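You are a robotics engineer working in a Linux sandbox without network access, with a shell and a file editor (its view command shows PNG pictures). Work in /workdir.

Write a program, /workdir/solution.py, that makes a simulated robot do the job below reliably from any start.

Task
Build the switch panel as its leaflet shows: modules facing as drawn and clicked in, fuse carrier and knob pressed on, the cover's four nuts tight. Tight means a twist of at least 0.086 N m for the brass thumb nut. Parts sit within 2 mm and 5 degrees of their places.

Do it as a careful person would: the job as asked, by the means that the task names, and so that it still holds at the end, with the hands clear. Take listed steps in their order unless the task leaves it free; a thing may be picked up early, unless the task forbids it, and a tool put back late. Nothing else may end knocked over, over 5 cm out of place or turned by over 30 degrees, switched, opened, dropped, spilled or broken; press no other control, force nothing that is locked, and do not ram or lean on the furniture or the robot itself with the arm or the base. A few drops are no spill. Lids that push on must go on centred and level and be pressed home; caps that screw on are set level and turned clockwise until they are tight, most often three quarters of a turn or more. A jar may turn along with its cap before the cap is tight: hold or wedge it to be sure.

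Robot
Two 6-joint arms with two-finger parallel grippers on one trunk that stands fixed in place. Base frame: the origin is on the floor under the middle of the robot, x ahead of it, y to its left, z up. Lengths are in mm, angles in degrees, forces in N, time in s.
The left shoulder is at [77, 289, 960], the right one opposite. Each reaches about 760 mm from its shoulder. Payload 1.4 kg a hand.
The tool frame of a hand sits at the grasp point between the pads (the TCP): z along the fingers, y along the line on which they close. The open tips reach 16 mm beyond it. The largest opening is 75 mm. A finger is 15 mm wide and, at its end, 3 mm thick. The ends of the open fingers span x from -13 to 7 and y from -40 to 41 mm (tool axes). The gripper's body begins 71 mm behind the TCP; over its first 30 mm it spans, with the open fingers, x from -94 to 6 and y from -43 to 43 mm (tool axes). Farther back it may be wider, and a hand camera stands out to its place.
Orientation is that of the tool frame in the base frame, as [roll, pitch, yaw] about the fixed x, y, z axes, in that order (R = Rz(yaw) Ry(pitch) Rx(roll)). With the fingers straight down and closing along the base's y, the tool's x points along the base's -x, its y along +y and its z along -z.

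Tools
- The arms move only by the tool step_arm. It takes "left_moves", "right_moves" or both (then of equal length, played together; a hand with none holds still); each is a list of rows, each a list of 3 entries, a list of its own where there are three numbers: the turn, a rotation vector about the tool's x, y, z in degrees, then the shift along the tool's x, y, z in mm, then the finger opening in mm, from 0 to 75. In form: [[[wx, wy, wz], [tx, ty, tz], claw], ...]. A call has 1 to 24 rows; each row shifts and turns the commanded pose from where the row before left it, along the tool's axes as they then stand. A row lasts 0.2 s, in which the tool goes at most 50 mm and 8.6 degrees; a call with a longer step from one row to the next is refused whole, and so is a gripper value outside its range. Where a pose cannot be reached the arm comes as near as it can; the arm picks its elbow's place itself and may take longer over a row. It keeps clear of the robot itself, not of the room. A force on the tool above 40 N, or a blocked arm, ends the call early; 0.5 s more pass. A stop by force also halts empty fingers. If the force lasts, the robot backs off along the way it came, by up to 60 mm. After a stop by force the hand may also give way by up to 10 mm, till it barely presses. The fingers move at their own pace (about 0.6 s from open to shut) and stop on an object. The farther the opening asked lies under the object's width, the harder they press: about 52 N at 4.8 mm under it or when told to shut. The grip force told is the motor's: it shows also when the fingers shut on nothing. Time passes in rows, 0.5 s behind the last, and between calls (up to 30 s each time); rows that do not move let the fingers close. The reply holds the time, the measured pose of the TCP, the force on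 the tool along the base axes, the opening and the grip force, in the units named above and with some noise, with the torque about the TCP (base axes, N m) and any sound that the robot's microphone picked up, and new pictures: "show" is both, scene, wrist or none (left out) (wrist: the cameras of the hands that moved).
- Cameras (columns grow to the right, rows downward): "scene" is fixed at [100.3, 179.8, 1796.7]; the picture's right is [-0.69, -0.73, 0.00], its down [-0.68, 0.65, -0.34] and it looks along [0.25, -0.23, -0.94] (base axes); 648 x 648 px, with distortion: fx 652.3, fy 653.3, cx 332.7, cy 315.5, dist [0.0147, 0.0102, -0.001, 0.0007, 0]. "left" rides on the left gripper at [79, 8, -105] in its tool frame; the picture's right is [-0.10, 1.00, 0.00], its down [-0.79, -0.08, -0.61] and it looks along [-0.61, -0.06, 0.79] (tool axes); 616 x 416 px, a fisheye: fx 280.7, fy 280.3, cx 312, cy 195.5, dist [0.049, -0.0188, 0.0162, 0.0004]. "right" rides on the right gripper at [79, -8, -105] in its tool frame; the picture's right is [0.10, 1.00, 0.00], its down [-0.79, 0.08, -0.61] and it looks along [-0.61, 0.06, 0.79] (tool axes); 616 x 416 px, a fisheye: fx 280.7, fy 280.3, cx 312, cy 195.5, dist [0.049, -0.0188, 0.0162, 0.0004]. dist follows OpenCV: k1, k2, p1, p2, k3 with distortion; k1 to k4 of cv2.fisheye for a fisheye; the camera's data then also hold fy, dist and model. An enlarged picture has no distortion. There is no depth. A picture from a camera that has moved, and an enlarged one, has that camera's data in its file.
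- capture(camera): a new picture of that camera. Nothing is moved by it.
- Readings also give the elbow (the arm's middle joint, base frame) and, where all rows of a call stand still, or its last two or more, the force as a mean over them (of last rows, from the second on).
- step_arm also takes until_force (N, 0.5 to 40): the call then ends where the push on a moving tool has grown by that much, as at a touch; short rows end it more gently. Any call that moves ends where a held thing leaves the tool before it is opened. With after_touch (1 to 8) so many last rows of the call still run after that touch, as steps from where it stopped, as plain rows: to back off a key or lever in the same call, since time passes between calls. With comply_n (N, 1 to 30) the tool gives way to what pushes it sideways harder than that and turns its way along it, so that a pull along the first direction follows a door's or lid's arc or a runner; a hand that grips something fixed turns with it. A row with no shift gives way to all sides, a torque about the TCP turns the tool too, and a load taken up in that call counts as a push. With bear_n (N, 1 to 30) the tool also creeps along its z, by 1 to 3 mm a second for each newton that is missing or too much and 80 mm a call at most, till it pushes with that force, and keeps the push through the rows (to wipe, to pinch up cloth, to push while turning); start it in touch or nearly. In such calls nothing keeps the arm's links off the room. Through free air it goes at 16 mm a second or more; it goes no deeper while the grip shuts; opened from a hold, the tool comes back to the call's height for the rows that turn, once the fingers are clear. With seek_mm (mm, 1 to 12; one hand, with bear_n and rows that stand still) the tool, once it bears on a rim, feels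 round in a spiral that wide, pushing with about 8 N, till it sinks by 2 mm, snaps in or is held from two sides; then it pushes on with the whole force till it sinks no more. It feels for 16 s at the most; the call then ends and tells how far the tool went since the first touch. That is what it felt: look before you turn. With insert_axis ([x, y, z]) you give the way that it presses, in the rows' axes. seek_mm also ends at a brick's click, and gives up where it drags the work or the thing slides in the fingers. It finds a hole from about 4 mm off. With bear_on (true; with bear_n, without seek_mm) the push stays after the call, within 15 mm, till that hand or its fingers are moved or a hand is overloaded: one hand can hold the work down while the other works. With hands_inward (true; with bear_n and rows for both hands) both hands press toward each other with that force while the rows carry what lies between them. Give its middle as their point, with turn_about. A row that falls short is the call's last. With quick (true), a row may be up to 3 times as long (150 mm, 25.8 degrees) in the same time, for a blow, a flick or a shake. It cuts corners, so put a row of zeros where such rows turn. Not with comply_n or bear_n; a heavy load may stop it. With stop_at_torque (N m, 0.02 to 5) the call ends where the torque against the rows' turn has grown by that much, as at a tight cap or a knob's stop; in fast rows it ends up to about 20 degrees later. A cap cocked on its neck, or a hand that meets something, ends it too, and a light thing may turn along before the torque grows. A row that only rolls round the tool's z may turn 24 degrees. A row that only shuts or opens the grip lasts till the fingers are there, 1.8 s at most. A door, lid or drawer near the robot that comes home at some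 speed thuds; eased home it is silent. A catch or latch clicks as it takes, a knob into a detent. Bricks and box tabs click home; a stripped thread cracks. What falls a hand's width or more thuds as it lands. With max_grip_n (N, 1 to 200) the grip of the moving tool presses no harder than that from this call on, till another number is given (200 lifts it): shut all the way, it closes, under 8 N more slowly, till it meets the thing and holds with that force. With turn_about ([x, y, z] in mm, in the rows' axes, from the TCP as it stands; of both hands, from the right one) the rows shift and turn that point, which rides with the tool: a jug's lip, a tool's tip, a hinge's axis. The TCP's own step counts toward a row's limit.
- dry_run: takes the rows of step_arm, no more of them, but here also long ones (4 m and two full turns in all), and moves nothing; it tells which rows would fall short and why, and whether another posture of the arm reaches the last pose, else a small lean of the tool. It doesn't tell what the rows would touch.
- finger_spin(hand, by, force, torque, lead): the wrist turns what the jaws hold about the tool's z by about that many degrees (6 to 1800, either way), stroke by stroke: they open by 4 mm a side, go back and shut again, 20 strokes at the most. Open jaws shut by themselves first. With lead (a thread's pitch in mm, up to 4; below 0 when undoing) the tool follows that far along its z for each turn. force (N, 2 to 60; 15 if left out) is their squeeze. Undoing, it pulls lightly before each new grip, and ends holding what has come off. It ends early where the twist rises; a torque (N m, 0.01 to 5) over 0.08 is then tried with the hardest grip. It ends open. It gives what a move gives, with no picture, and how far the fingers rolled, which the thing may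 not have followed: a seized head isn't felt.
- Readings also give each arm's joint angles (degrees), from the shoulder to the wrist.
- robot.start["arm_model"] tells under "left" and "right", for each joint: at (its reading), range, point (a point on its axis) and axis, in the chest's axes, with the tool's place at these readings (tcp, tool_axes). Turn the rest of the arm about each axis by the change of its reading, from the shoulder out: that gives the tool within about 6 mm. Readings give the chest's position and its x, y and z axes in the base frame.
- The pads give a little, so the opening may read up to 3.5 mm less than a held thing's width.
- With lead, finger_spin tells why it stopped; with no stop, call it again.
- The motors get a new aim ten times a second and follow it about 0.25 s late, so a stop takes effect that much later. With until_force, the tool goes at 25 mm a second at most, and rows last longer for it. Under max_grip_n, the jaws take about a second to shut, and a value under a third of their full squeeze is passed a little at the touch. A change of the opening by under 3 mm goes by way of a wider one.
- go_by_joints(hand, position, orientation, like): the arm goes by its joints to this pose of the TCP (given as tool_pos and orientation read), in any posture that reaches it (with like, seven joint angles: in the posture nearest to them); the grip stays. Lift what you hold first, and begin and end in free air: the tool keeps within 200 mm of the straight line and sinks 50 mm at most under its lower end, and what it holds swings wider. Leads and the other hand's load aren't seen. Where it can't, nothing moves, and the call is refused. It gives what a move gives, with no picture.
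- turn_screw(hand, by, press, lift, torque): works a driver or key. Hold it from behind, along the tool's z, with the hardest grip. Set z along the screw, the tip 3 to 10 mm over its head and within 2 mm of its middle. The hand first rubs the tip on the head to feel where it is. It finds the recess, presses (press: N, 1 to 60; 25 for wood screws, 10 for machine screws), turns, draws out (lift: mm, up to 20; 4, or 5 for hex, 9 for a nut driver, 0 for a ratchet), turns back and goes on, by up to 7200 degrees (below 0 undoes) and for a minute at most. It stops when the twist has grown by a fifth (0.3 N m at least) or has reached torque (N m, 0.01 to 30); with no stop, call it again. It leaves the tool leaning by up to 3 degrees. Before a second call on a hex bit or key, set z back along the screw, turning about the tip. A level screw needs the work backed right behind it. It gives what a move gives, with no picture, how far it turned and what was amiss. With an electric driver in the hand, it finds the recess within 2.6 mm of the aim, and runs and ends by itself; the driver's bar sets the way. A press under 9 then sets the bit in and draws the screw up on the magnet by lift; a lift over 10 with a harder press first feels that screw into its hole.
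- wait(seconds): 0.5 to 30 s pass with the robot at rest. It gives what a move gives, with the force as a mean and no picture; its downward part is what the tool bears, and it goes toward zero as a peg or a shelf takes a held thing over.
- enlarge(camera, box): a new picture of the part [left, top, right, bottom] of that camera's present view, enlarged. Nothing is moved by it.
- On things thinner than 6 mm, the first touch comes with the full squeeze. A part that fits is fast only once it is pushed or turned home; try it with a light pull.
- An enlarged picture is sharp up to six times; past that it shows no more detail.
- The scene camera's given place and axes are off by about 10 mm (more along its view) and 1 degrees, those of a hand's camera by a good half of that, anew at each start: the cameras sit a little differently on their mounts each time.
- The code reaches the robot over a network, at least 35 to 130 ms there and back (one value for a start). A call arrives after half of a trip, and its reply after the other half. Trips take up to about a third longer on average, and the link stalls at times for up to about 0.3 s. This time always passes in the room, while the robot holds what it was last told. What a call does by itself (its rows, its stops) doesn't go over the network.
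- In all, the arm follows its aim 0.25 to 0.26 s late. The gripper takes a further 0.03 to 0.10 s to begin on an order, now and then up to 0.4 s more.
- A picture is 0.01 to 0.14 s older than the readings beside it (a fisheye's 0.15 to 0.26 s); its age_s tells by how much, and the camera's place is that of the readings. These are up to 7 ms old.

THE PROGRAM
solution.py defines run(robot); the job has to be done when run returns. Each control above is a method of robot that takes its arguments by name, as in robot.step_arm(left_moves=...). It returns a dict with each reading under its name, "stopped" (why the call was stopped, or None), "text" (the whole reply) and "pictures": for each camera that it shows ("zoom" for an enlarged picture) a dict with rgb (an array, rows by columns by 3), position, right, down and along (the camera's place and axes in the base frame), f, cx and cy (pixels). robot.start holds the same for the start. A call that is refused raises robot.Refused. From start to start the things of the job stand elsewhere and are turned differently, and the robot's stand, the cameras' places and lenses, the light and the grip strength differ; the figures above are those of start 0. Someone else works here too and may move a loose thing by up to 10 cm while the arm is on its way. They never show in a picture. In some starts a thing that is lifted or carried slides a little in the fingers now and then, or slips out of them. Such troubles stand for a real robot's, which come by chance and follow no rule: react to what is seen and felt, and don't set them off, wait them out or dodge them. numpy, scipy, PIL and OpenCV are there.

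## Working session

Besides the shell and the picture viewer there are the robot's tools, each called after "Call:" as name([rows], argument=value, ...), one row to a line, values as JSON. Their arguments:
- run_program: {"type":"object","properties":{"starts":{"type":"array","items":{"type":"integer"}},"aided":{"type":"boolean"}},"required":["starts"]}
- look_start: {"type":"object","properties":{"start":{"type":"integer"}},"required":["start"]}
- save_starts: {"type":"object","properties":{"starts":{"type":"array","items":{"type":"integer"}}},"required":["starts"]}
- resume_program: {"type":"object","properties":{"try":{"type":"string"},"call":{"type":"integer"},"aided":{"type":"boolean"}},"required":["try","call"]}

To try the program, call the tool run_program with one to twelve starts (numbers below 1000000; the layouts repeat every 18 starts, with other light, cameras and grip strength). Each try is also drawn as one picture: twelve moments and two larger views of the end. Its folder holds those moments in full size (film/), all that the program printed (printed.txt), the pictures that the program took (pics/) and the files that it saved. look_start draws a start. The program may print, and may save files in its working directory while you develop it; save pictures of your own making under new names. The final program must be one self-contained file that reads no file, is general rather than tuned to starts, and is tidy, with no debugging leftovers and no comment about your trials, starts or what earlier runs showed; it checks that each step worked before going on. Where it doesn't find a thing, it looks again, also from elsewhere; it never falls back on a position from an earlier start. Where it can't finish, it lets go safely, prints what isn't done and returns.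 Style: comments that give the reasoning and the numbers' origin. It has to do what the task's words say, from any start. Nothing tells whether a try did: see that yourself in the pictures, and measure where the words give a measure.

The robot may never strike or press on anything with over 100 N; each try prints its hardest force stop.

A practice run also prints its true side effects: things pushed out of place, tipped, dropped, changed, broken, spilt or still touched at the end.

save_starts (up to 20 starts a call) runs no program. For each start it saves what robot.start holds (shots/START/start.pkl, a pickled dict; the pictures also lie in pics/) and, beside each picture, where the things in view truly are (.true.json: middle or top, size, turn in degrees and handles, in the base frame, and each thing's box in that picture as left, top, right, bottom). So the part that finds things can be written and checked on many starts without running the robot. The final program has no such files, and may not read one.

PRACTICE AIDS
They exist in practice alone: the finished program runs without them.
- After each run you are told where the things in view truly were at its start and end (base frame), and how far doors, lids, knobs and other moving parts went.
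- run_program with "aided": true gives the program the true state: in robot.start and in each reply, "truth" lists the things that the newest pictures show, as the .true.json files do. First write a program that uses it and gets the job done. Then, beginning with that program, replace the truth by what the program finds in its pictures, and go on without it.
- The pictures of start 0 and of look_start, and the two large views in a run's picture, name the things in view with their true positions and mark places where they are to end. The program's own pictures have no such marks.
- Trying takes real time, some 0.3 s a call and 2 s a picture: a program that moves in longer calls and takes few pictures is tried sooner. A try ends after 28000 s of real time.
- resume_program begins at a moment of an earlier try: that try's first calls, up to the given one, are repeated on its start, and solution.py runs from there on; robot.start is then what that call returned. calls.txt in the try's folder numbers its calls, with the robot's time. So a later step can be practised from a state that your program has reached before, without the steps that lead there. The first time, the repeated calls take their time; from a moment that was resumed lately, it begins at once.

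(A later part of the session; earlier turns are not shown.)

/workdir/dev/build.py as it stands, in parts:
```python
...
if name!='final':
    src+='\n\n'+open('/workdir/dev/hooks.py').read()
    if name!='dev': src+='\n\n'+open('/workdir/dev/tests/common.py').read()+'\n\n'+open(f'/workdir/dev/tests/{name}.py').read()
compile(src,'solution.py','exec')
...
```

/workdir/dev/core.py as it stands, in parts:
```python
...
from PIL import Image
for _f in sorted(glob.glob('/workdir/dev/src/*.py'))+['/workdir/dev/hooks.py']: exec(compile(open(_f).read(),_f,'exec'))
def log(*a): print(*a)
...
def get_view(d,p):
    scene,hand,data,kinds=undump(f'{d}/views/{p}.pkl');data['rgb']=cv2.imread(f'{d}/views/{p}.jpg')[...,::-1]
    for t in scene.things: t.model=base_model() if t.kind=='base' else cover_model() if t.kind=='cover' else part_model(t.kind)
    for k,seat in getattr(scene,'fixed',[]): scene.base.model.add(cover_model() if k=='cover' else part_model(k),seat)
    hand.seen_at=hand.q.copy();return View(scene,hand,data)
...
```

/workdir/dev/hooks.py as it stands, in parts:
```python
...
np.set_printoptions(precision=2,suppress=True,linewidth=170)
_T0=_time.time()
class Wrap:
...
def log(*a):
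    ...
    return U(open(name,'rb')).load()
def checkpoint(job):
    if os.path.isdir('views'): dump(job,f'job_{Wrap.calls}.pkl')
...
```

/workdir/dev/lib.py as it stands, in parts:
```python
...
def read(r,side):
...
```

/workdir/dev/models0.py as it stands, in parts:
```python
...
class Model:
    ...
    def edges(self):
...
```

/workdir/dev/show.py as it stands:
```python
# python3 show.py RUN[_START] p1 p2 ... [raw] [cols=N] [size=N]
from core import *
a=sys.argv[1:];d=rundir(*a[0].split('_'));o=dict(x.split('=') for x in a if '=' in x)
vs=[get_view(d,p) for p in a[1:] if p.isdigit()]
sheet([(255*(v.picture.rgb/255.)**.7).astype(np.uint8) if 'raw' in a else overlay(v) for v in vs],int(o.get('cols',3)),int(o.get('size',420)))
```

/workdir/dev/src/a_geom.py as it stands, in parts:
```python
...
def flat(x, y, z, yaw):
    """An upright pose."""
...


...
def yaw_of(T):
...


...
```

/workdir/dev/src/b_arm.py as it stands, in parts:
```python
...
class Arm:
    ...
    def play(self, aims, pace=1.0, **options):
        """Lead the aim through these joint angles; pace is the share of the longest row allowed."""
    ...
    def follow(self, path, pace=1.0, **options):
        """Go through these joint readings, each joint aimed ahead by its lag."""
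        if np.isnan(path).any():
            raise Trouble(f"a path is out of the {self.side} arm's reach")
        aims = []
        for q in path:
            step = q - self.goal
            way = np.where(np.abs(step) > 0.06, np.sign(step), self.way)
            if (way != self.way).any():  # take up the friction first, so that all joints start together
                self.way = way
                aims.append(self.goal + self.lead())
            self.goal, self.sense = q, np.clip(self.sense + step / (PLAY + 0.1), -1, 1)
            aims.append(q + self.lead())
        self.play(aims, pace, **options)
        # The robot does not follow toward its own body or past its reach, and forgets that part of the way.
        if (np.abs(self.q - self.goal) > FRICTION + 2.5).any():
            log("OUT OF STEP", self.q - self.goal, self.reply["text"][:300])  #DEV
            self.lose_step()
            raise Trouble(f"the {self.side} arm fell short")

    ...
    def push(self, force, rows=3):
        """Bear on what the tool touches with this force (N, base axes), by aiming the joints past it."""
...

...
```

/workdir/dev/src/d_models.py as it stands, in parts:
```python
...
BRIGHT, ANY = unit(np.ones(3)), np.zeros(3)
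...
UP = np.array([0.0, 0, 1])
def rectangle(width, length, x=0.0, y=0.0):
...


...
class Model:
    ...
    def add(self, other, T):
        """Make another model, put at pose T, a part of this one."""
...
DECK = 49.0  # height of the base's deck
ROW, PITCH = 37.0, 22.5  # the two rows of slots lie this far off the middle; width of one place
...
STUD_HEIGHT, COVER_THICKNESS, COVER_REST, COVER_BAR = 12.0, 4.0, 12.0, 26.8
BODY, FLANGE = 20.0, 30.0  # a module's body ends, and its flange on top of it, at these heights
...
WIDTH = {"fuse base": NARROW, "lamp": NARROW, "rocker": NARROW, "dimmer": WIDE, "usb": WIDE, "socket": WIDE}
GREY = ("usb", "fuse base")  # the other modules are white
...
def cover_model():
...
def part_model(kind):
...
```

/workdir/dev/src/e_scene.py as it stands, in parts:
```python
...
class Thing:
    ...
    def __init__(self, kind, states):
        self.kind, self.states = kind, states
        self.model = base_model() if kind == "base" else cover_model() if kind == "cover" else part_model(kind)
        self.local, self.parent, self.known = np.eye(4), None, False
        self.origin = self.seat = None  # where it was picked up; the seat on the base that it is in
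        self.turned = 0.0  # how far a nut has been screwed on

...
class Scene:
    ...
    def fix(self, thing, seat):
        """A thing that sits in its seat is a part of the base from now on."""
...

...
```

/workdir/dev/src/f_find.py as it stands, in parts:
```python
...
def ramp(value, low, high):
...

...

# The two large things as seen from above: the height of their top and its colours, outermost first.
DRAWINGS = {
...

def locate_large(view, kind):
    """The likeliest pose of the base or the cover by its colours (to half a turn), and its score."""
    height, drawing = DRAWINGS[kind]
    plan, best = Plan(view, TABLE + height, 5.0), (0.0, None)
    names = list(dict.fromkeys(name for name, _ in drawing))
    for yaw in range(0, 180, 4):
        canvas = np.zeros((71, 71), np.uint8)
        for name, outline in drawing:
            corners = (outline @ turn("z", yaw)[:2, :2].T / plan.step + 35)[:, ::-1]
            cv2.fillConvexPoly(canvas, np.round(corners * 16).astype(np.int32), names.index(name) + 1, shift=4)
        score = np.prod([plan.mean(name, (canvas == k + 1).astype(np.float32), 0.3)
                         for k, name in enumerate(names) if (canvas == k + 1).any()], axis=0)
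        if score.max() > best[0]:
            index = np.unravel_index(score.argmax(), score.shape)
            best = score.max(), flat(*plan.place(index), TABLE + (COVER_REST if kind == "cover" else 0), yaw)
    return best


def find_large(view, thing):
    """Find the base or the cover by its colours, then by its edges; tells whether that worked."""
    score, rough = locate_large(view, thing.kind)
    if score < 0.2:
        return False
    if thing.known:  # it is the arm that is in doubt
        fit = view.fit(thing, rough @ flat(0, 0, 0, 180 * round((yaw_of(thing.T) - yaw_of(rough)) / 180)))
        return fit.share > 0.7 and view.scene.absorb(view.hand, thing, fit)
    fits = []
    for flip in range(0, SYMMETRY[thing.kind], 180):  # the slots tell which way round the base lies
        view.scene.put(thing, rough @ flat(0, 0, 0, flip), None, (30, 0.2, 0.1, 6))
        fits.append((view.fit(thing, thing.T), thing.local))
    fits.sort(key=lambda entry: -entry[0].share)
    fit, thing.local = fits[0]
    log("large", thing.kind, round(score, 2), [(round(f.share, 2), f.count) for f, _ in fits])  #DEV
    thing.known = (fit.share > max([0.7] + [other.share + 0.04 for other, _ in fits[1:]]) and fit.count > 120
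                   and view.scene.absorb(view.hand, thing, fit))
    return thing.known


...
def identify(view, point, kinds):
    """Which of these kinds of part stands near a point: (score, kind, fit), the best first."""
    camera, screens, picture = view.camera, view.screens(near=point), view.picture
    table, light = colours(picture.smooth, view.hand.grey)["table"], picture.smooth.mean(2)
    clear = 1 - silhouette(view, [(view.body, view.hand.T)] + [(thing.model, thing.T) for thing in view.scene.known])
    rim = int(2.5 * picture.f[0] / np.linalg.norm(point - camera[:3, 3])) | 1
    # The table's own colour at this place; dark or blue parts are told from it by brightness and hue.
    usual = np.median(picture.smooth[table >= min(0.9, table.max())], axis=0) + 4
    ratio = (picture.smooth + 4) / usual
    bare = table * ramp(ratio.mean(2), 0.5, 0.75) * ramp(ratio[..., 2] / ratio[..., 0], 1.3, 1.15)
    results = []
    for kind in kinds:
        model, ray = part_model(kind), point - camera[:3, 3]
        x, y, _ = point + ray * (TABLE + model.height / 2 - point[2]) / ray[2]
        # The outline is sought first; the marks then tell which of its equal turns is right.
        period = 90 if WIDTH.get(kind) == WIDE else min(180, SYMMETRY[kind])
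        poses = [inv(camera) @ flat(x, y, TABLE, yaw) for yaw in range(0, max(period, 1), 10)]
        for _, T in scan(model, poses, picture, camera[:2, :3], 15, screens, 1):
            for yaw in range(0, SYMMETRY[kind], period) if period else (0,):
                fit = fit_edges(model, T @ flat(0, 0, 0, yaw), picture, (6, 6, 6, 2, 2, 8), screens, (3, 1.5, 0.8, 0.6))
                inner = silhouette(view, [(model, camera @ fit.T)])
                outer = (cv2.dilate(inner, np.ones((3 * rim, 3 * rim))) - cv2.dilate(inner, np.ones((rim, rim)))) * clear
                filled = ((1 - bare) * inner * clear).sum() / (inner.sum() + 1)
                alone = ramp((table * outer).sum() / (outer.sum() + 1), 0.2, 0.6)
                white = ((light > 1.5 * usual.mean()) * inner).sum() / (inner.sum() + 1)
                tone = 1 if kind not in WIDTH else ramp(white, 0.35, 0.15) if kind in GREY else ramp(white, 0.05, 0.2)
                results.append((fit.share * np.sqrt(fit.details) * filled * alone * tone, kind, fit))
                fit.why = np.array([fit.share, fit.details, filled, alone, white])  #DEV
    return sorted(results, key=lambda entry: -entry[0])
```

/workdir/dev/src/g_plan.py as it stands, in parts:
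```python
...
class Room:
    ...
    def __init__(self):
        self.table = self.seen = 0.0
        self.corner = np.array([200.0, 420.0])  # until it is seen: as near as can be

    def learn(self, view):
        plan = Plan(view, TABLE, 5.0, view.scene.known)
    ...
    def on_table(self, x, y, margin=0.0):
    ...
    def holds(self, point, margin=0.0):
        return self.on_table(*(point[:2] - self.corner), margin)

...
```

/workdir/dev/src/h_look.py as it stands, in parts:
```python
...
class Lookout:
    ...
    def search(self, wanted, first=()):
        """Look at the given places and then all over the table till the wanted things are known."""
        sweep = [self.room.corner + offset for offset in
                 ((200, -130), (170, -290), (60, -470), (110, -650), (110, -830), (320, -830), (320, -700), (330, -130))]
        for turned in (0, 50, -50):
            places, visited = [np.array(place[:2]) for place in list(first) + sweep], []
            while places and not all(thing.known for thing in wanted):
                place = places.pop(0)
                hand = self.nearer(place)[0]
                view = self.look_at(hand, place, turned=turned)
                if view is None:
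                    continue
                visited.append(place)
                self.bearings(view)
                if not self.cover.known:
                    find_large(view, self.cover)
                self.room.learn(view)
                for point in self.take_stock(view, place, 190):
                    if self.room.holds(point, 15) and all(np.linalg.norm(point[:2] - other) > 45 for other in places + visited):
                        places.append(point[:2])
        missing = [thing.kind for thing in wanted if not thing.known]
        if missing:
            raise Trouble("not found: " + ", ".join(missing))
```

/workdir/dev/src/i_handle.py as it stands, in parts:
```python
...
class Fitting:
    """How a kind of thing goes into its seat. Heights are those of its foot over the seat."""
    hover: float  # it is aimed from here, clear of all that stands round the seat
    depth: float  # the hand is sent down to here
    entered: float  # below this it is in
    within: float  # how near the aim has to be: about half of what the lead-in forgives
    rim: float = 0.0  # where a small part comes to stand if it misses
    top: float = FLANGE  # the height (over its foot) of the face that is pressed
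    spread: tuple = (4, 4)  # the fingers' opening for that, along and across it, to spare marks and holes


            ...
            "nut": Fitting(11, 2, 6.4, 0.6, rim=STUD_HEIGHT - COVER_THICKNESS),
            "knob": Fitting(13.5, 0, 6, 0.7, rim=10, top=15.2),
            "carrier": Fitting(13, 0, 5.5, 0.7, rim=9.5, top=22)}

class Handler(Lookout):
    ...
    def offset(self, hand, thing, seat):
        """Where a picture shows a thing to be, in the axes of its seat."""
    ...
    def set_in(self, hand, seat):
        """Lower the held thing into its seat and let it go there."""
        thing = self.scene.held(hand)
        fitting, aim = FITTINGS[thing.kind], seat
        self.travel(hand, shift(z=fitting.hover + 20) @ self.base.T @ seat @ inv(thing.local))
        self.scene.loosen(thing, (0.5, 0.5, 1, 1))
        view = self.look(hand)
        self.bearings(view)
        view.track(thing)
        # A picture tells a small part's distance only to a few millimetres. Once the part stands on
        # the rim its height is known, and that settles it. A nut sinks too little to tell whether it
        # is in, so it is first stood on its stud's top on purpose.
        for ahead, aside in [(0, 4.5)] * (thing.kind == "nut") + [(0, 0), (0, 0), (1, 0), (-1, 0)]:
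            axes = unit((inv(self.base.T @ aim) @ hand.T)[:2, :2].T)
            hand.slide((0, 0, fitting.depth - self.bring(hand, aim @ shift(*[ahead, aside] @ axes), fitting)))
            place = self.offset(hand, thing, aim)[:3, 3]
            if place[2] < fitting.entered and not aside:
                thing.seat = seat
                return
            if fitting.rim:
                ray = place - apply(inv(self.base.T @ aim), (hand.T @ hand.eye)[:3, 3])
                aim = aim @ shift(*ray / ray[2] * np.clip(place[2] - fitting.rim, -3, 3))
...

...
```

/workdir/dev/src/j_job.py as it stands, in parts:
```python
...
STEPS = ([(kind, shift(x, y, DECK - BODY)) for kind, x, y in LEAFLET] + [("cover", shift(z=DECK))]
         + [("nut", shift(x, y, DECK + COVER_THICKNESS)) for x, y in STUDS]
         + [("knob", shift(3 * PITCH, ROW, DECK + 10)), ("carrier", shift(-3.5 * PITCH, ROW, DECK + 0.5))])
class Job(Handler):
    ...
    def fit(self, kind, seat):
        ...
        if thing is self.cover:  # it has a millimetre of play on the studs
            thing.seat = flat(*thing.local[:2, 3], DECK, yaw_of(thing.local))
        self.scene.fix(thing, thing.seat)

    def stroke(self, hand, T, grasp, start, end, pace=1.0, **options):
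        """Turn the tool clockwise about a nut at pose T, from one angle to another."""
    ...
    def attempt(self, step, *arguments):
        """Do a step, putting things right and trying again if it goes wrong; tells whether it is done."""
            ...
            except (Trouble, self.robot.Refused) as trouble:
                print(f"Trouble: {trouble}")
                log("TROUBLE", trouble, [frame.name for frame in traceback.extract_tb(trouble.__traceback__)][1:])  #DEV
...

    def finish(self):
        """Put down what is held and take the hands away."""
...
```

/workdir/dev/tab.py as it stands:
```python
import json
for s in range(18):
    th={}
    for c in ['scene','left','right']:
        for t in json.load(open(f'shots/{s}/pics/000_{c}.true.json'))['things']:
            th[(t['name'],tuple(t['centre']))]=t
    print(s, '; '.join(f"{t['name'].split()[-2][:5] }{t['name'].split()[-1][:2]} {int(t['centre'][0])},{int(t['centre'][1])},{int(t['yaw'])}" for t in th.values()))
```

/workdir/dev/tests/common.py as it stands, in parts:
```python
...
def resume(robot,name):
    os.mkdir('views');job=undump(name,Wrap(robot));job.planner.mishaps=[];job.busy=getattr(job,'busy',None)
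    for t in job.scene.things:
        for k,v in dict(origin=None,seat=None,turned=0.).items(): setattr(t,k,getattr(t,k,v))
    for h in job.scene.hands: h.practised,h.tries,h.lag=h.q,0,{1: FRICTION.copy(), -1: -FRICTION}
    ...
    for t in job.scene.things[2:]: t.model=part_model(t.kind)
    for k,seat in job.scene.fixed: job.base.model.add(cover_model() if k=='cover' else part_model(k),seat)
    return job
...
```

```bash
cd /workdir/dev; tail -1 ../runs/032_start19/log.txt; grep -A12 -m1 "SCREW" ../runs/032_start19/log.txt | cut -c1-170; ./lg 32_19 | grep -E "twist|STEP nut" | awk '{printf "%s ", ($2=="twist")? $3":"$6 : "\n"$0"\n"}' | sed 's/]//g' | cut -c1-700; grep -E "^p9[0-2] " ../runs/032_start19/track.txt; python3 show.py 32_19 90 92 cols=2 size=500
```

```text
[2054 c1214 p177] STEP carrier True 3123
[ 122 c82 p18] SCREW left lean 0 150
[ 131 c90 p20] align [0.58 0.8  0.45] [-0.01  0.23  0.1 ] short [ 0.49  0.52 -0.57]
[ 146 c97 p20] OUT OF STEP [-0.11  0.05 -0.3   0.55  0.14 -3.18] time: 1343.2
left_tool_pos: [363.4, 203.7, 815.7]
left_orientation: [178.8, 2.8, -125.4]
left_wrist_force: [3.6, -0.3, -1.1]
left_moment: [-0.03, 0.04, -0.04]
left_grip_width: 35.0
left_grasp_force: 0.1
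left_joint angles: [12.0, 23.8, 0.0, 114.7, 41.5, 93.1, 66.6]
left_elbow: [185.5, 275.1, 1203.0]

[ 146 c97 p20] TROUBLE the left arm fell short ['fit', 'screw_down', 'stroke', 'follow']
12:0.08 24:0.06 36:0.08 48:0.05 60:0.02 72:0.04 84:0. 96:0.06 108:0.07 120:0.03 132:0.03 144:0.09 156:0.01 12:0.04 24:0.05 36:0.01 48:0.05 60:0.03 72:0.01 84:0. 96:0. 108:0.05 120:0.03 132:0.03 144:0.08 156:0.03 12:0.03 24:0.02 36:0.06 48:0.05 60:0.07 72:-0.02 84:0.07 96:0.11 108:0.2 111:0.25 114:0.27 117:0.28 120:0.34 
36 STEP nut True 1611
 12:0.06 24:0.09 36:0.05 48:0.07 60:0.09 72:0.06 84:0.03 96:0.04 108:0.07 12:0.07 24:0.09 36:0.06 48:0.05 60:0.06 72:0.09 84:0.08 96:0.04 108:0.07 12:0.08 24:0.08 36:0.05 48:0.05 60:0.1 72:0.07 84:0.04 96:0.07 108:0.04 12:0.06 24:0.04 36:0.08 48:0.05 60:0.06 72:0.08 84:0.16 87:0.16 90:0.16 93:0.19 96:0.19 99:0.22 102:0.27 105:0.26 12:0.41 15:0.42 
69 STEP nut True 2045
 12:0.05 24:0.03 36:0.04 48:0.03 60:0.02 72:0.06 84:0.03 96:0.05 108:0.01 120:0.06 132:0.09 144:0.04 156:0.05 12:0.01 24:0.04 36:0.08 48:0.05 60:0.07 72:0.04 84:0.06 96:0.06 108:0.06 120:0.04 132:0.01 144:0. 156:0.07 12:0.04 24:0.04 36:0.06 48:0.02 60:0.09 72:0.17 75:0.17 78:0.21 81:0.25 84:0.27 87:0.34 
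101 STEP nut True 2450
 12:0.06 24:0.04 36:0.08 48:0.07 60:0.03 72:0.05 84:0.03 96:0.06 108:0.03 120:0.05 132:0.04 144:0.01 12:0.05 24:0.03 36:0. 48:0.05 60:0.02 72:0.04 84:0.08 96:0.14 99:0.12 102:0.15 105:0.19 108:0.21 111:0.22 114:0.24 117:0.3 120:0.28 123:0.35 
131 STEP nut True 2812
 
p90 right zoom base 1 0.61 70 chi 2.5 [-0.73  0.14  0.26 -0.13 -0.22 -0.06]
p90 right zoom nut 1 0.98 57 chi 14.8 [ 1.12 -1.15  1.24  0.17  0.25  0.05]
p91 right zoom base 1 0.55 61 chi 2.8 [-0.72 -0.31  0.16 -0.37 -0.23 -0.14]
p91 right zoom nut 1 0.98 57 chi 14.7 [ 1.1  -1.15  1.18  0.08  0.23  0.07]
p92 right zoom base 0 0.52 52 chi -1 [-1.22  0.59  2.2   0.56  0.19 -0.12]
p92 right zoom base 0 0.54 53 chi -1 [-1.3   0.6   2.28  0.55  0.26 -0.14]
```

View /workdir/dev/v/a.png

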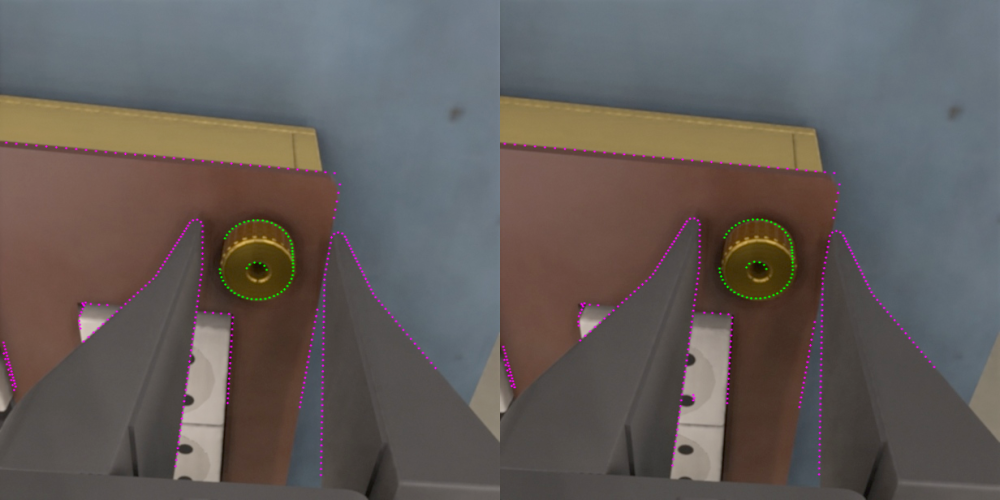

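```bash
cd /workdir/dev; cat > ed.py <<'EOF'
def sub(f,a,b,n=1):
    s=open(f).read();assert a in s,(f,a);open(f,'w').write(s.replace(a,b) if n==0 else s.replace(a,b,n))
def between(f,a,b,new):
    s=open(f).read();i=s.index(a);j=s.index(b,i) if b else len(s);open(f,'w').write(s[:i]+new+s[j:])
EOF
python3 - <<'EOF'
from ed import *
sub('src/b_arm.py','''        self.play(aims, pace, **options)
''','''        self.play(aims + aims[-1:] * (2 if pace > 1 else 0), pace, **options)  # a quick move takes longer to settle
''')
sub('src/i_handle.py','''    top: float = FLANGE''','''    force: float = 0.0  # a part that is a tight fit is pushed in with this
    top: float = FLANGE''')
sub('src/i_handle.py','rim=10, top=15.2','rim=10, force=8, top=15.2')
sub('src/i_handle.py','rim=9.5, top=22','rim=9.5, force=12, top=22')
sub('src/i_handle.py','''            place = self.offset(hand, thing, aim)[:3, 3]
''','''            if fitting.force:
                hand.push(-fitting.force * UP)
                hand.push(0 * UP)
            place = self.offset(hand, thing, aim)[:3, 3]
''')
sub('src/j_job.py','''            thing.seat = flat(*thing.local[:2, 3], DECK, yaw_of(thing.local))
''','''            thing.seat = flat(*thing.local[:2, 3], DECK, yaw_of(thing.local))
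            thing.model.edges["rim_step"][:] = ANY  # its edges now show against all sorts of things
''')
sub('src/j_job.py','''        self.scene.fix(thing, thing.seat)
''','''        self.scene.fix(thing, thing.seat)
        self.base.looks = "filled base" if self.cover in self.scene.things else "panel"
''')
sub('src/e_scene.py','''        self.kind, self.states = kind, states
''','''        self.kind, self.looks, self.states = kind, kind, states
''')
between('src/f_find.py','# The two large things as seen','def locate_large','''# The large things as seen from above: the height of their top and its colours, outermost first.
DRAWINGS = {
    "base": (DECK, [("neutral", rectangle(270, 165))] + [("warm", rectangle(178, 38, 0, y)) for y in (-ROW, ROW)]),
    "filled base": (DECK, [("neutral", rectangle(270, 165))] + [("solid", rectangle(178, 38, 0, y)) for y in (-ROW, ROW)]),
    "cover": (COVER_REST + COVER_THICKNESS, [("solid", rectangle(277, 173)), ("brown", rectangle(277, 173))]
              + [("table", rectangle(181, 47, 0, y)) for y in (-ROW, ROW)]),
    "panel": (DECK + COVER_THICKNESS, [("brown", rectangle(277, 173))] + [("neutral", rectangle(181, 47, 0, y)) for y in (-ROW, ROW)]),
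}


''')
sub('src/f_find.py','locate_large(view, thing.kind)','locate_large(view, thing.looks)')
sub('src/f_find.py','''tone = 1 if kind not in WIDTH else ramp(white, 0.35, 0.15) if kind in GREY else ramp(white, 0.05, 0.2)''','''tone = ramp(white, 0.35, 0.15) if kind == "usb" else ramp(white, 0.05, 0.2) if kind in WIDTH and kind not in GREY else 1''')
sub('tests/common.py',"dict(origin=None,seat=None,turned=0.)","dict(origin=None,seat=None,turned=0.,looks=t.kind)")
sub('tests/common.py',"job.base.model.add(cover_model() if k=='cover' else part_model(k),seat)","job.base.model.add(merged(k),seat)")
sub('core.py',"scene.base.model.add(cover_model() if k=='cover' else part_model(k),seat)","scene.base.model.add(merged(k),seat)")
sub('hooks.py',"def checkpoint(job)","def merged(k):\n    if k!='cover': return part_model(k)\n    m=cover_model();m.edges['rim_step'][:]=0;return m\ndef checkpoint(job)")
EOF
cat ident_test.py; python3 /workdir/dev/tab.py 2>/dev/null | head -0; cd /workdir; python3 dev/tab.py | python3 -c "
import sys
for l in sys.stdin:
    n,r=l.split(' ',1);it=[(i.split()[0],*map(float,i.split()[1].split(','))) for i in r.strip().split('; ')]
    b=[i for i in it if i[0]=='panelba'][0];p=[i for i in it if i[0] not in('panelba','coverpl','thumbnu')];u=[i for i in it if i[0]=='thumbnu']
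    print(n,'base',b[1:],'parts y',min(i[2] for i in p),max(i[2] for i in p),'x',min(i[1] for i in p),max(i[1] for i in p),'nuts',[(int(i[1]),int(i[2])) for i in u])"
```

```text
# identify on all zoom views of a run (views whose centre is near a true thing)
from plan_test import *
KINDS=list(WIDTH)+['knob','carrier','nut']
for a in sys.argv[1:]:
    n,st=a.split('_');d=rundir(n,st);truth=layout(int(st)%18).scene
    L=[l for l in open(d+'/log.txt') if ' ident ' in l]
    for l in L:
        p=int(re.search(r' p(\d+)\]',l).group(1));xy=np.array(re.search(r'ident \[([^\]]*)\]',l).group(1).split(),float)
        v=get_view(d,p);pt=np.r_[xy,TABLE+15];t=min(truth.known,key=lambda t:np.linalg.norm(t.T[:2,3]-xy));dist=np.linalg.norm(t.T[:2,3]-xy)
        if dist>25 and (xy[1]<-500 or p>110): continue
        t0=time.time();r=identify(v,pt,KINDS);tk=t.kind if dist<25 else 'none'
        right=[x for x in r if x[1]==tk]
        print(a,p,xy,tk,'|',[(k,round(float(s),2)) for s,k,_ in r[:3]],'dyaw',round(wrap(yaw_of(v.camera@r[0][2].T)-yaw_of(t.T),SYMMETRY[t.kind] or 1)),right[0][2].why if right else r[0][2].why,'slant',round(np.degrees(np.arccos(unit(v.camera[:3,3]-pt)[2]))),round(time.time()-t0,1),flush=True)
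0 base (477.0, 38.0, 89.0) parts y -425.0 -157.0 x 327.0 690.0 nuts [(359, 255)]
1 base (431.0, 89.0, -91.0) parts y -343.0 -23.0 x 306.0 638.0 nuts [(275, 40)]
2 base (370.0, 56.0, -88.0) parts y -424.0 -190.0 x 290.0 599.0 nuts [(246, -36)]
3 base (504.0, 4.0, -85.0) parts y -484.0 -211.0 x 405.0 728.0 nuts [(382, 35)]
4 base (529.0, 35.0, -92.0) parts y -438.0 -167.0 x 386.0 761.0 nuts [(487, 230)]
5 base (401.0, -19.0, 109.0) parts y -460.0 -240.0 x 296.0 638.0 nuts [(343, 174)]
6 base (474.0, -18.0, -90.0) parts y -483.0 -16.0 x 335.0 687.0 nuts [(342, -99)]
7 base (530.0, 24.0, -91.0) parts y -413.0 -55.0 x 390.0 701.0 nuts [(383, 48)]
8 base (532.0, 40.0, -92.0) parts y -419.0 -39.0 x 391.0 748.0 nuts [(510, 217)]
9 base (383.0, -6.0, -87.0) parts y -478.0 -171.0 x 243.0 568.0 nuts [(259, 76)]
10 base (488.0, 42.0, -90.0) parts y -430.0 -150.0 x 338.0 705.0 nuts [(328, 49)]
11 base (427.0, 40.0, -86.0) parts y -425.0 -12.0 x 283.0 637.0 nuts [(385, 244)]
12 base (470.0, 37.0, -90.0) parts y -432.0 -9.0 x 332.0 670.0 nuts [(360, 188)]
13 base (379.0, 17.0, -89.0) parts y -420.0 -122.0 x 249.0 603.0 nuts [(247, 39)]
14 base (446.0, 143.0, -74.0) parts y -334.0 -95.0 x 365.0 688.0 nuts [(318, 386)]
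15 base (520.0, 37.0, -90.0) parts y -415.0 6.0 x 386.0 744.0 nuts [(434, 242)]
16 base (433.0, 7.0, -92.0) parts y -426.0 -140.0 x 303.0 594.0 nuts [(296, -72)]
17 base (370.0, 87.0, -90.0) parts y -363.0 66.0 x 227.0 615.0 nuts [(259, 216)]
```

```bash
cd /workdir/dev; python3 - <<'EOF'
from ed import *
sub('src/g_plan.py','''        self.corner = np.array([200.0, 420.0])  # until it is seen: as near as can be
''','''        self.corner = np.array([200.0, 420.0])  # until it is seen: as near as can be
        self.right_end = -530.0  # the parts are sought up to here; other people's things stand beyond
''')
sub('src/g_plan.py','return self.on_table(*(point[:2] - self.corner), margin)','return self.on_table(*(point[:2] - self.corner), margin) and point[1] > self.right_end')
sub('src/h_look.py','''        for turned in (0, 50, -50):
            places,''','''        for turned, self.room.right_end in ((0, -530), (50, -600), (-50, -650)):
            places,''')
sub('tests/common.py',"job.planner.mishaps=[];","job.planner.mishaps=[];job.room.right_end=-530;")
EOF
cat > tests/full.py <<'EOF'
def run(robot):
    os.mkdir('views');job=Job(Wrap(robot));job.left_steps=list(STEPS)
    try:
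        ok=job.attempt(job.survey);log('SURVEY',ok,round(Wrap.sim),'missing',[t.kind for t in job.scene.things if not t.known],job.room.corner);checkpoint(job)
        if ok: go_on(job)
    except Exception: log('CRASH',traceback.format_exc()[-900:]);checkpoint(job)
EOF
cat >> tests/common.py <<'EOF'
def go_on(job,count=99):
    for _ in range(count):
        if not job.left_steps: break
        step=job.left_steps[0];ok=job.attempt(job.fit,*step);log('STEP',step[0],ok,round(Wrap.sim))
        if not ok: break
        job.left_steps.pop(0);checkpoint(job)
    job.finish();log('END',len(job.left_steps),'left',round(Wrap.sim))
EOF
sed -i "s/            log(\"TROUBLE\"/            log(\"TROUBLE\"/" src/j_job.py; sed -i 's/    print(f"Trouble: {trouble}")/    print(f"Trouble: {trouble}")/' src/j_job.py
python3 - <<'EOF'
from ed import *
sub('/workdir/dev/hooks.py',"_T0=_time.time()","_T0=_time.time();_print=print\ndef print(*a,**k):\n    if 'file' in k or not os.path.isdir('views'): _print(*a,**k)")
EOF
python3 build.py full; df -h /workdir | tail -1; du -sh ../runs | tail -1; ls -la ../runs/032_start19/*.pkl | head -2; du -sh ../runs/032_start19/*/; timeout 500 python3 ident_test.py 15_19 | cut -c1-150 | awk 'NR%2==0' | head -12
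```

```text
full 2104 lines
/dev/vda        252G  4.2G   77G   6% /
2.6G	../runs
-rw-r--r-- 1 agent agent 10739000 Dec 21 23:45 ../runs/032_start19/job_1010.pkl
-rw-r--r-- 1 agent agent 10720520 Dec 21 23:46 ../runs/032_start19/job_1056.pkl
1.8M	../runs/032_start19/film/
68M	../runs/032_start19/pics/
154M	../runs/032_start19/views/
15_19 14 [278.  40.] nut | [('nut', 0.96), ('knob', 0.11), ('fuse base', 0.03)] dyaw 0 [0.98 0.96 1.   1.   0.03] slant 23 3.6
15_19 17 [ 344. -154.] dimmer | [('dimmer', 0.95), ('dimmer', 0.13), ('socket', 0.1)] dyaw 0 [0.98 0.98 0.98 1.   0.82] slant 28 3.7
15_19 19 [306. -26.] lamp | [('lamp', 0.95), ('rocker', 0.35), ('fuse base', 0.24)] dyaw -1 [0.98 0.96 0.99 1.   0.42] slant 43 3.4
15_19 22 [ 372. -328.] usb | [('usb', 0.86), ('usb', 0.32), ('usb', 0.25)] dyaw 0 [0.9  0.99 0.96 1.   0.05] slant 18 3.2
15_19 24 [ 440. -280.] knob | [('knob', 0.92), ('nut', 0.08), ('rocker', 0.04)] dyaw 0 [0.98 0.96 0.96 1.   0.3 ] slant 29 3.5
15_19 27 [ 622. -234.] rocker | [('rocker', 0.94), ('fuse base', 0.28), ('socket', 0.08)] dyaw 0 [0.97 0.96 0.99 1.   0.7 ] slant 43 2.7
15_19 29 [ 640. -180.] rocker | [('rocker', 0.77), ('fuse base', 0.16), ('rocker', 0.13)] dyaw 0 [0.88 0.78 1.   1.   0.58] slant 48 3.6
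15_19 34 [374. 306.] none | [('nut', 0.9), ('knob', 0.13), ('carrier', 0.05)] dyaw -1 [0.94 0.92 1.   1.   0.  ] slant 14 3.1
15_19 40 [ 582. -166.] fuse base | [('fuse base', 0.62), ('rocker', 0.4), ('socket', 0.09)] dyaw 0 [0.79 0.78 0.89 1.   0.31] slant 49 3.3
15_19 44 [ 550. -438.] none | [('usb', 0.09), ('usb', 0.05), ('usb', 0.05)] dyaw -120 [0.34 0.1  0.98 0.82 0.  ] slant 37 2.8
15_19 48 [ 550. -438.] none | [('usb', 0.06), ('usb', 0.05), ('fuse base', 0.05)] dyaw 150 [0.29 0.05 0.96 0.91 0.  ] slant 33 3.2
15_19 51 [ 368. -332.] usb | [('usb', 0.91), ('usb', 0.35), ('usb', 0.32)] dyaw 0 [0.95 0.99 0.97 1.   0.04] slant 30 3.5
```

```bash
cd /workdir/dev; wc -l src/*.py; ls -la /workdir/solution.py; df -h /workdir | tail -1; cat tests/full.py
```

```text
    81 src/a_geom.py
   188 src/b_arm.py
   195 src/c_vision.py
   216 src/d_models.py
   279 src/e_scene.py
   155 src/f_find.py
   178 src/g_plan.py
   169 src/g_take.py
   145 src/h_look.py
   182 src/i_handle.py
   187 src/j_job.py
  1975 total
-rw-r--r-- 1 agent agent 111349 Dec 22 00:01 /workdir/solution.py
/dev/vda        252G  4.2G   77G   6% /
def run(robot):
    os.mkdir('views');job=Job(Wrap(robot));job.left_steps=list(STEPS)
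    try:
        ok=job.attempt(job.survey);log('SURVEY',ok,round(Wrap.sim),'missing',[t.kind for t in job.scene.things if not t.known],job.room.corner);checkpoint(job)
        if ok: go_on(job)
    except Exception: log('CRASH',traceback.format_exc()[-900:]);checkpoint(job)
```

```bash
cd /workdir/dev; cat src/j_job.py
```

```text
# ----------------------------------------------------------------------------------------------
# The job
# ----------------------------------------------------------------------------------------------

# A nut that is set on its stud stands 5 mm over the cover, and comes down 0.8 mm with each turn (M5).
THREAD, LEAD = 5.0, 0.8
# Under this grip a nut follows the fingers while it runs free, and slips at about 0.2 N m.
SPIN_GRIP = 30
# The task asks for 0.086 N m. The joints' friction shows in the reading with up to 0.1 N m.
TIGHT = 0.3

STEPS = ([(kind, shift(x, y, DECK - BODY)) for kind, x, y in LEAFLET] + [("cover", shift(z=DECK))]
         + [("nut", shift(x, y, DECK + COVER_THICKNESS)) for x, y in STUDS]
         + [("knob", shift(3 * PITCH, ROW, DECK + 10)), ("carrier", shift(-3.5 * PITCH, ROW, DECK + 0.5))])


class Job(Handler):
    def survey(self):
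        if not self.base.known:
            self.calibrate()
        with contextlib.suppress(Trouble):  # what is still missing is looked for again when its turn comes
            self.search(self.scene.things)

    def fetch(self, kind, seat):
        """Get a thing of this kind into a hand that can bring it to the seat; gives hand and seat."""
        depth = {"cover": 16, "nut": 0}.get(kind, 13.5 if kind in WIDTH else 0)
        for _ in range(4):
            things = [thing for thing in self.scene.things if thing.kind == kind]
            if not any(thing.known for thing in things):
                self.search(things[:1], [thing.T[:2, 3] for thing in things if thing.T[2, 3]])
            move, direct = self.planner.plan([thing for thing in things if thing.known], self.base.T @ seat, depth)
            log("PLAN", kind, move.hand.side, round(move.cost, 1), "lean", round(tilt_of(move.grasp @ pose(DOWN))), "odd", twist(inv(move.grasp) @ move.reach).round(), move.thing.T[:2, 3], "" if direct else move.target[:2, 3])  #DEV
            seat_turned, self.busy = inv(self.base.T) @ move.target, move.thing
            self.pick(move)
            if direct:
                return move.hand, seat_turned
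            self.set_down(move.hand, move.target)
        raise Trouble(f"no hand can bring the {kind} to its place")

    def fit(self, kind, seat):
        """Put a thing of this kind in its seat and make it fast there; goes on from an earlier attempt."""
        thing = next((thing for thing in self.scene.known if thing.kind == kind and thing.parent is self.base), None)
        if thing is None:
            hand, seat = self.fetch(kind, seat)
            thing = self.scene.held(hand)
            self.set_in(hand, seat)
            if kind == "nut":  # a first turn lets the thread take, so that the nut stays when it is let go
                self.stroke(hand, self.base.T @ seat @ shift(z=THREAD - 1), inv(self.base.T @ seat @ shift(z=THREAD)) @ hand.T, 0, 30)
            self.let_go(hand, self.base, (0.5, 5, 2, 1))
        elif kind != "nut":
            hand, grasp, _ = self.planner.at_seat(thing)
            self.travel(hand, standoff(self.base.T @ thing.seat @ grasp))
            self.bearings(self.look(hand))
        if kind == "nut":
            self.screw_down(thing)
        else:
            self.press(hand, thing)
        if thing is self.cover:  # it has a millimetre of play on the studs
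            thing.seat = flat(*thing.local[:2, 3], DECK, yaw_of(thing.local))
            thing.model.edges["rim_step"][:] = ANY  # its edges now show against all sorts of things
        self.scene.fix(thing, thing.seat)
        self.base.looks = "filled base" if self.cover in self.scene.things else "panel"

    def stroke(self, hand, T, grasp, start, end, pace=1.0, **options):
        """Turn the tool clockwise about a nut at pose T, from one angle to another."""
        angles = np.linspace(start, end, 2 + int(abs(end - start) / (7.5 * pace)))
        hand.follow([hand.reading(T @ flat(0, 0, 0, -angle) @ grasp) for angle in angles], pace, **options)

    def screw_down(self, nut):
        """Turn a nut stroke by stroke till it is down and tight, with a look before each new grip."""
        def place():
            return self.base.T @ nut.seat @ shift(z=max(0.0, THREAD - LEAD * nut.turned / 360))

        def angle_now():
            return stroke / 2 - wrap(yaw_of(inv(place()) @ hand.T @ inv(grasp)) + stroke / 2)

        hand, grasp, stroke = self.planner.at_seat(nut)
        log("SCREW", hand.side, "lean", round(tilt_of(grasp @ pose(DOWN))), stroke)  #DEV
        width = GRIPS["nut"][1]
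        self.scene.put(nut, place(), self.base, (0.15, 0.7, 0.1, 0.1))
        self.reach(hand, [self.base, nut], grasp, opening_for(width))
        while nut.turned < 1.6 * 360 * THREAD / LEAD:
            hand.follow([hand.reading(place() @ grasp)])
            self.shut(hand, nut, width, SPIN_GRIP)
            first, tight = angle_now(), False
            if nut.turned + stroke < 0.85 * 360 * THREAD / LEAD:
                self.stroke(hand, place(), grasp, 0, stroke)
            else:
                tight = self.tighten(hand, place(), grasp, stroke)
            last, moment = angle_now(), hand.moment
            nut.turned += last - first
            hand.set_claw(opening_for(width))
            if tight:
                return hand.slide((0, 0, 24))
            self.stroke(hand, place(), grasp, last, 0, 2.0)
            hand.fall_in_step()
            self.scene.put(nut, place(), self.base, (0.15, 0.7, 0.1, 0.1))
            self.scene.loosen(self.base, (0.5, 0, 0, 0.2))
            self.sight(hand, [self.base, nut], corners_of(nut))
            log("stroke", round(nut.turned), round(last - first), "m", moment, "h", (inv(nut.seat) @ nut.local)[:3, 3], "miss", apply(inv(place() @ grasp), hand.T[:3, 3]), *truth_off(self, nut, nut.seat))  #DEV
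        raise Trouble("the nut does not get tight")

    def tighten(self, hand, T, grasp, stroke):
        """A stroke in short steps, feeling the twist after each; tells whether the nut got tight."""
        angle, step, grip = 0, 12, SPIN_GRIP
        while angle < stroke:
            self.stroke(hand, T, grasp, angle, min(stroke, angle + step), max_grip_n=grip)
            angle += step
            log("  twist", angle, hand.moment, hand.width)  #DEV
            if hand.moment[2] > TIGHT and grip == FULL_GRIP:
                return True
            if hand.moment[2] > TIGHT / 2.3:
                step, grip = 3, FULL_GRIP
        return False

    def put_back(self, hand):
        """Stand the held thing where it came from, or at the free spot that suits the grasp best."""
        thing = self.scene.held(hand)
        spots = [] if thing is self.cover else self.planner.free_spots(thing)
        places = np.array([thing.origin] + [flat(*spot, yaw) for spot in spots for yaw in range(0, 360, 30)])
        tools = places @ inv(thing.local)
        cost = self.planner.costs(hand, [tools, standoff(tools)], hand.width + LOOSE, self.planner.obstacles(hand))
        self.set_down(hand, places[cost.argmin()])

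    def recover(self):
        """After some trouble: hands free and clear, and a fresh look at the thing in question."""
        for hand in self.scene.hands:
            if hand in self.parked:
                continue
            self.planner.mishaps.append(hand.T)
            hand.forget_lag()
            thing = self.scene.held(hand)
            if thing is not None and hand.width < 0.6 * min(size for size in GRIPS[thing.kind][1:] if size):
                self.scene.lose(thing)
            elif thing is not None and thing.kind == "nut" and thing.seat is not None:
                self.scene.put(thing, thing.T, self.base, (0.5, 2, 1, 1))
            if not hand.in_step:
                hand.fall_in_step()
            if self.scene.held(hand) is None and hand.claw == 0:
                hand.set_claw(hand.width + 1 + LOOSE, max_grip_n=FULL_GRIP)
            with contextlib.suppress(Trouble):
                hand.slide((0, 0, 35))
            if self.scene.held(hand) is not None:
                self.put_back(hand)
        thing = self.busy
        if thing is not None and thing.known:
            hand = self.nearer(thing.T[:3, 3])[0]
            hand.set_claw(75)
            view = self.look_at(hand, thing.T[:3, 3])
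            if view is not None:
                self.bearings(view)
            if thing.parent is None and (view is None or not view.track(thing, 0.7)):
                self.scene.lose(thing)

    def attempt(self, step, *arguments):
        """Do a step, putting things right and trying again if it goes wrong; tells whether it is done."""
        self.planner.mishaps, self.busy = [], None
        for attempt in range(6):
            try:
                if attempt:
                    self.recover()
                step(*arguments)
                return True
            except (Trouble, self.robot.Refused) as trouble:
                print(f"Trouble: {trouble}")
                log("TROUBLE", trouble, [frame.name for frame in traceback.extract_tb(trouble.__traceback__)][1:])  #DEV
                checkpoint(self)  #DEV
        return False

    def finish(self):
        """Put down what is held and take the hands away."""
        for _ in range(3):
            with contextlib.suppress(Trouble, self.robot.Refused):
                if any(self.scene.held(hand) for hand in self.scene.hands):
                    self.recover()
                for hand in self.scene.hands:
                    self.park(hand)
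                return


def run(robot):
    job, left = Job(robot), list(STEPS)
    if job.attempt(job.survey):
        while left and job.attempt(job.fit, *left[0]):
            left.pop(0)
    job.finish()
    print("Not fitted: " + ", ".join(kind for kind, _ in left) if left else "The panel is built.")
```

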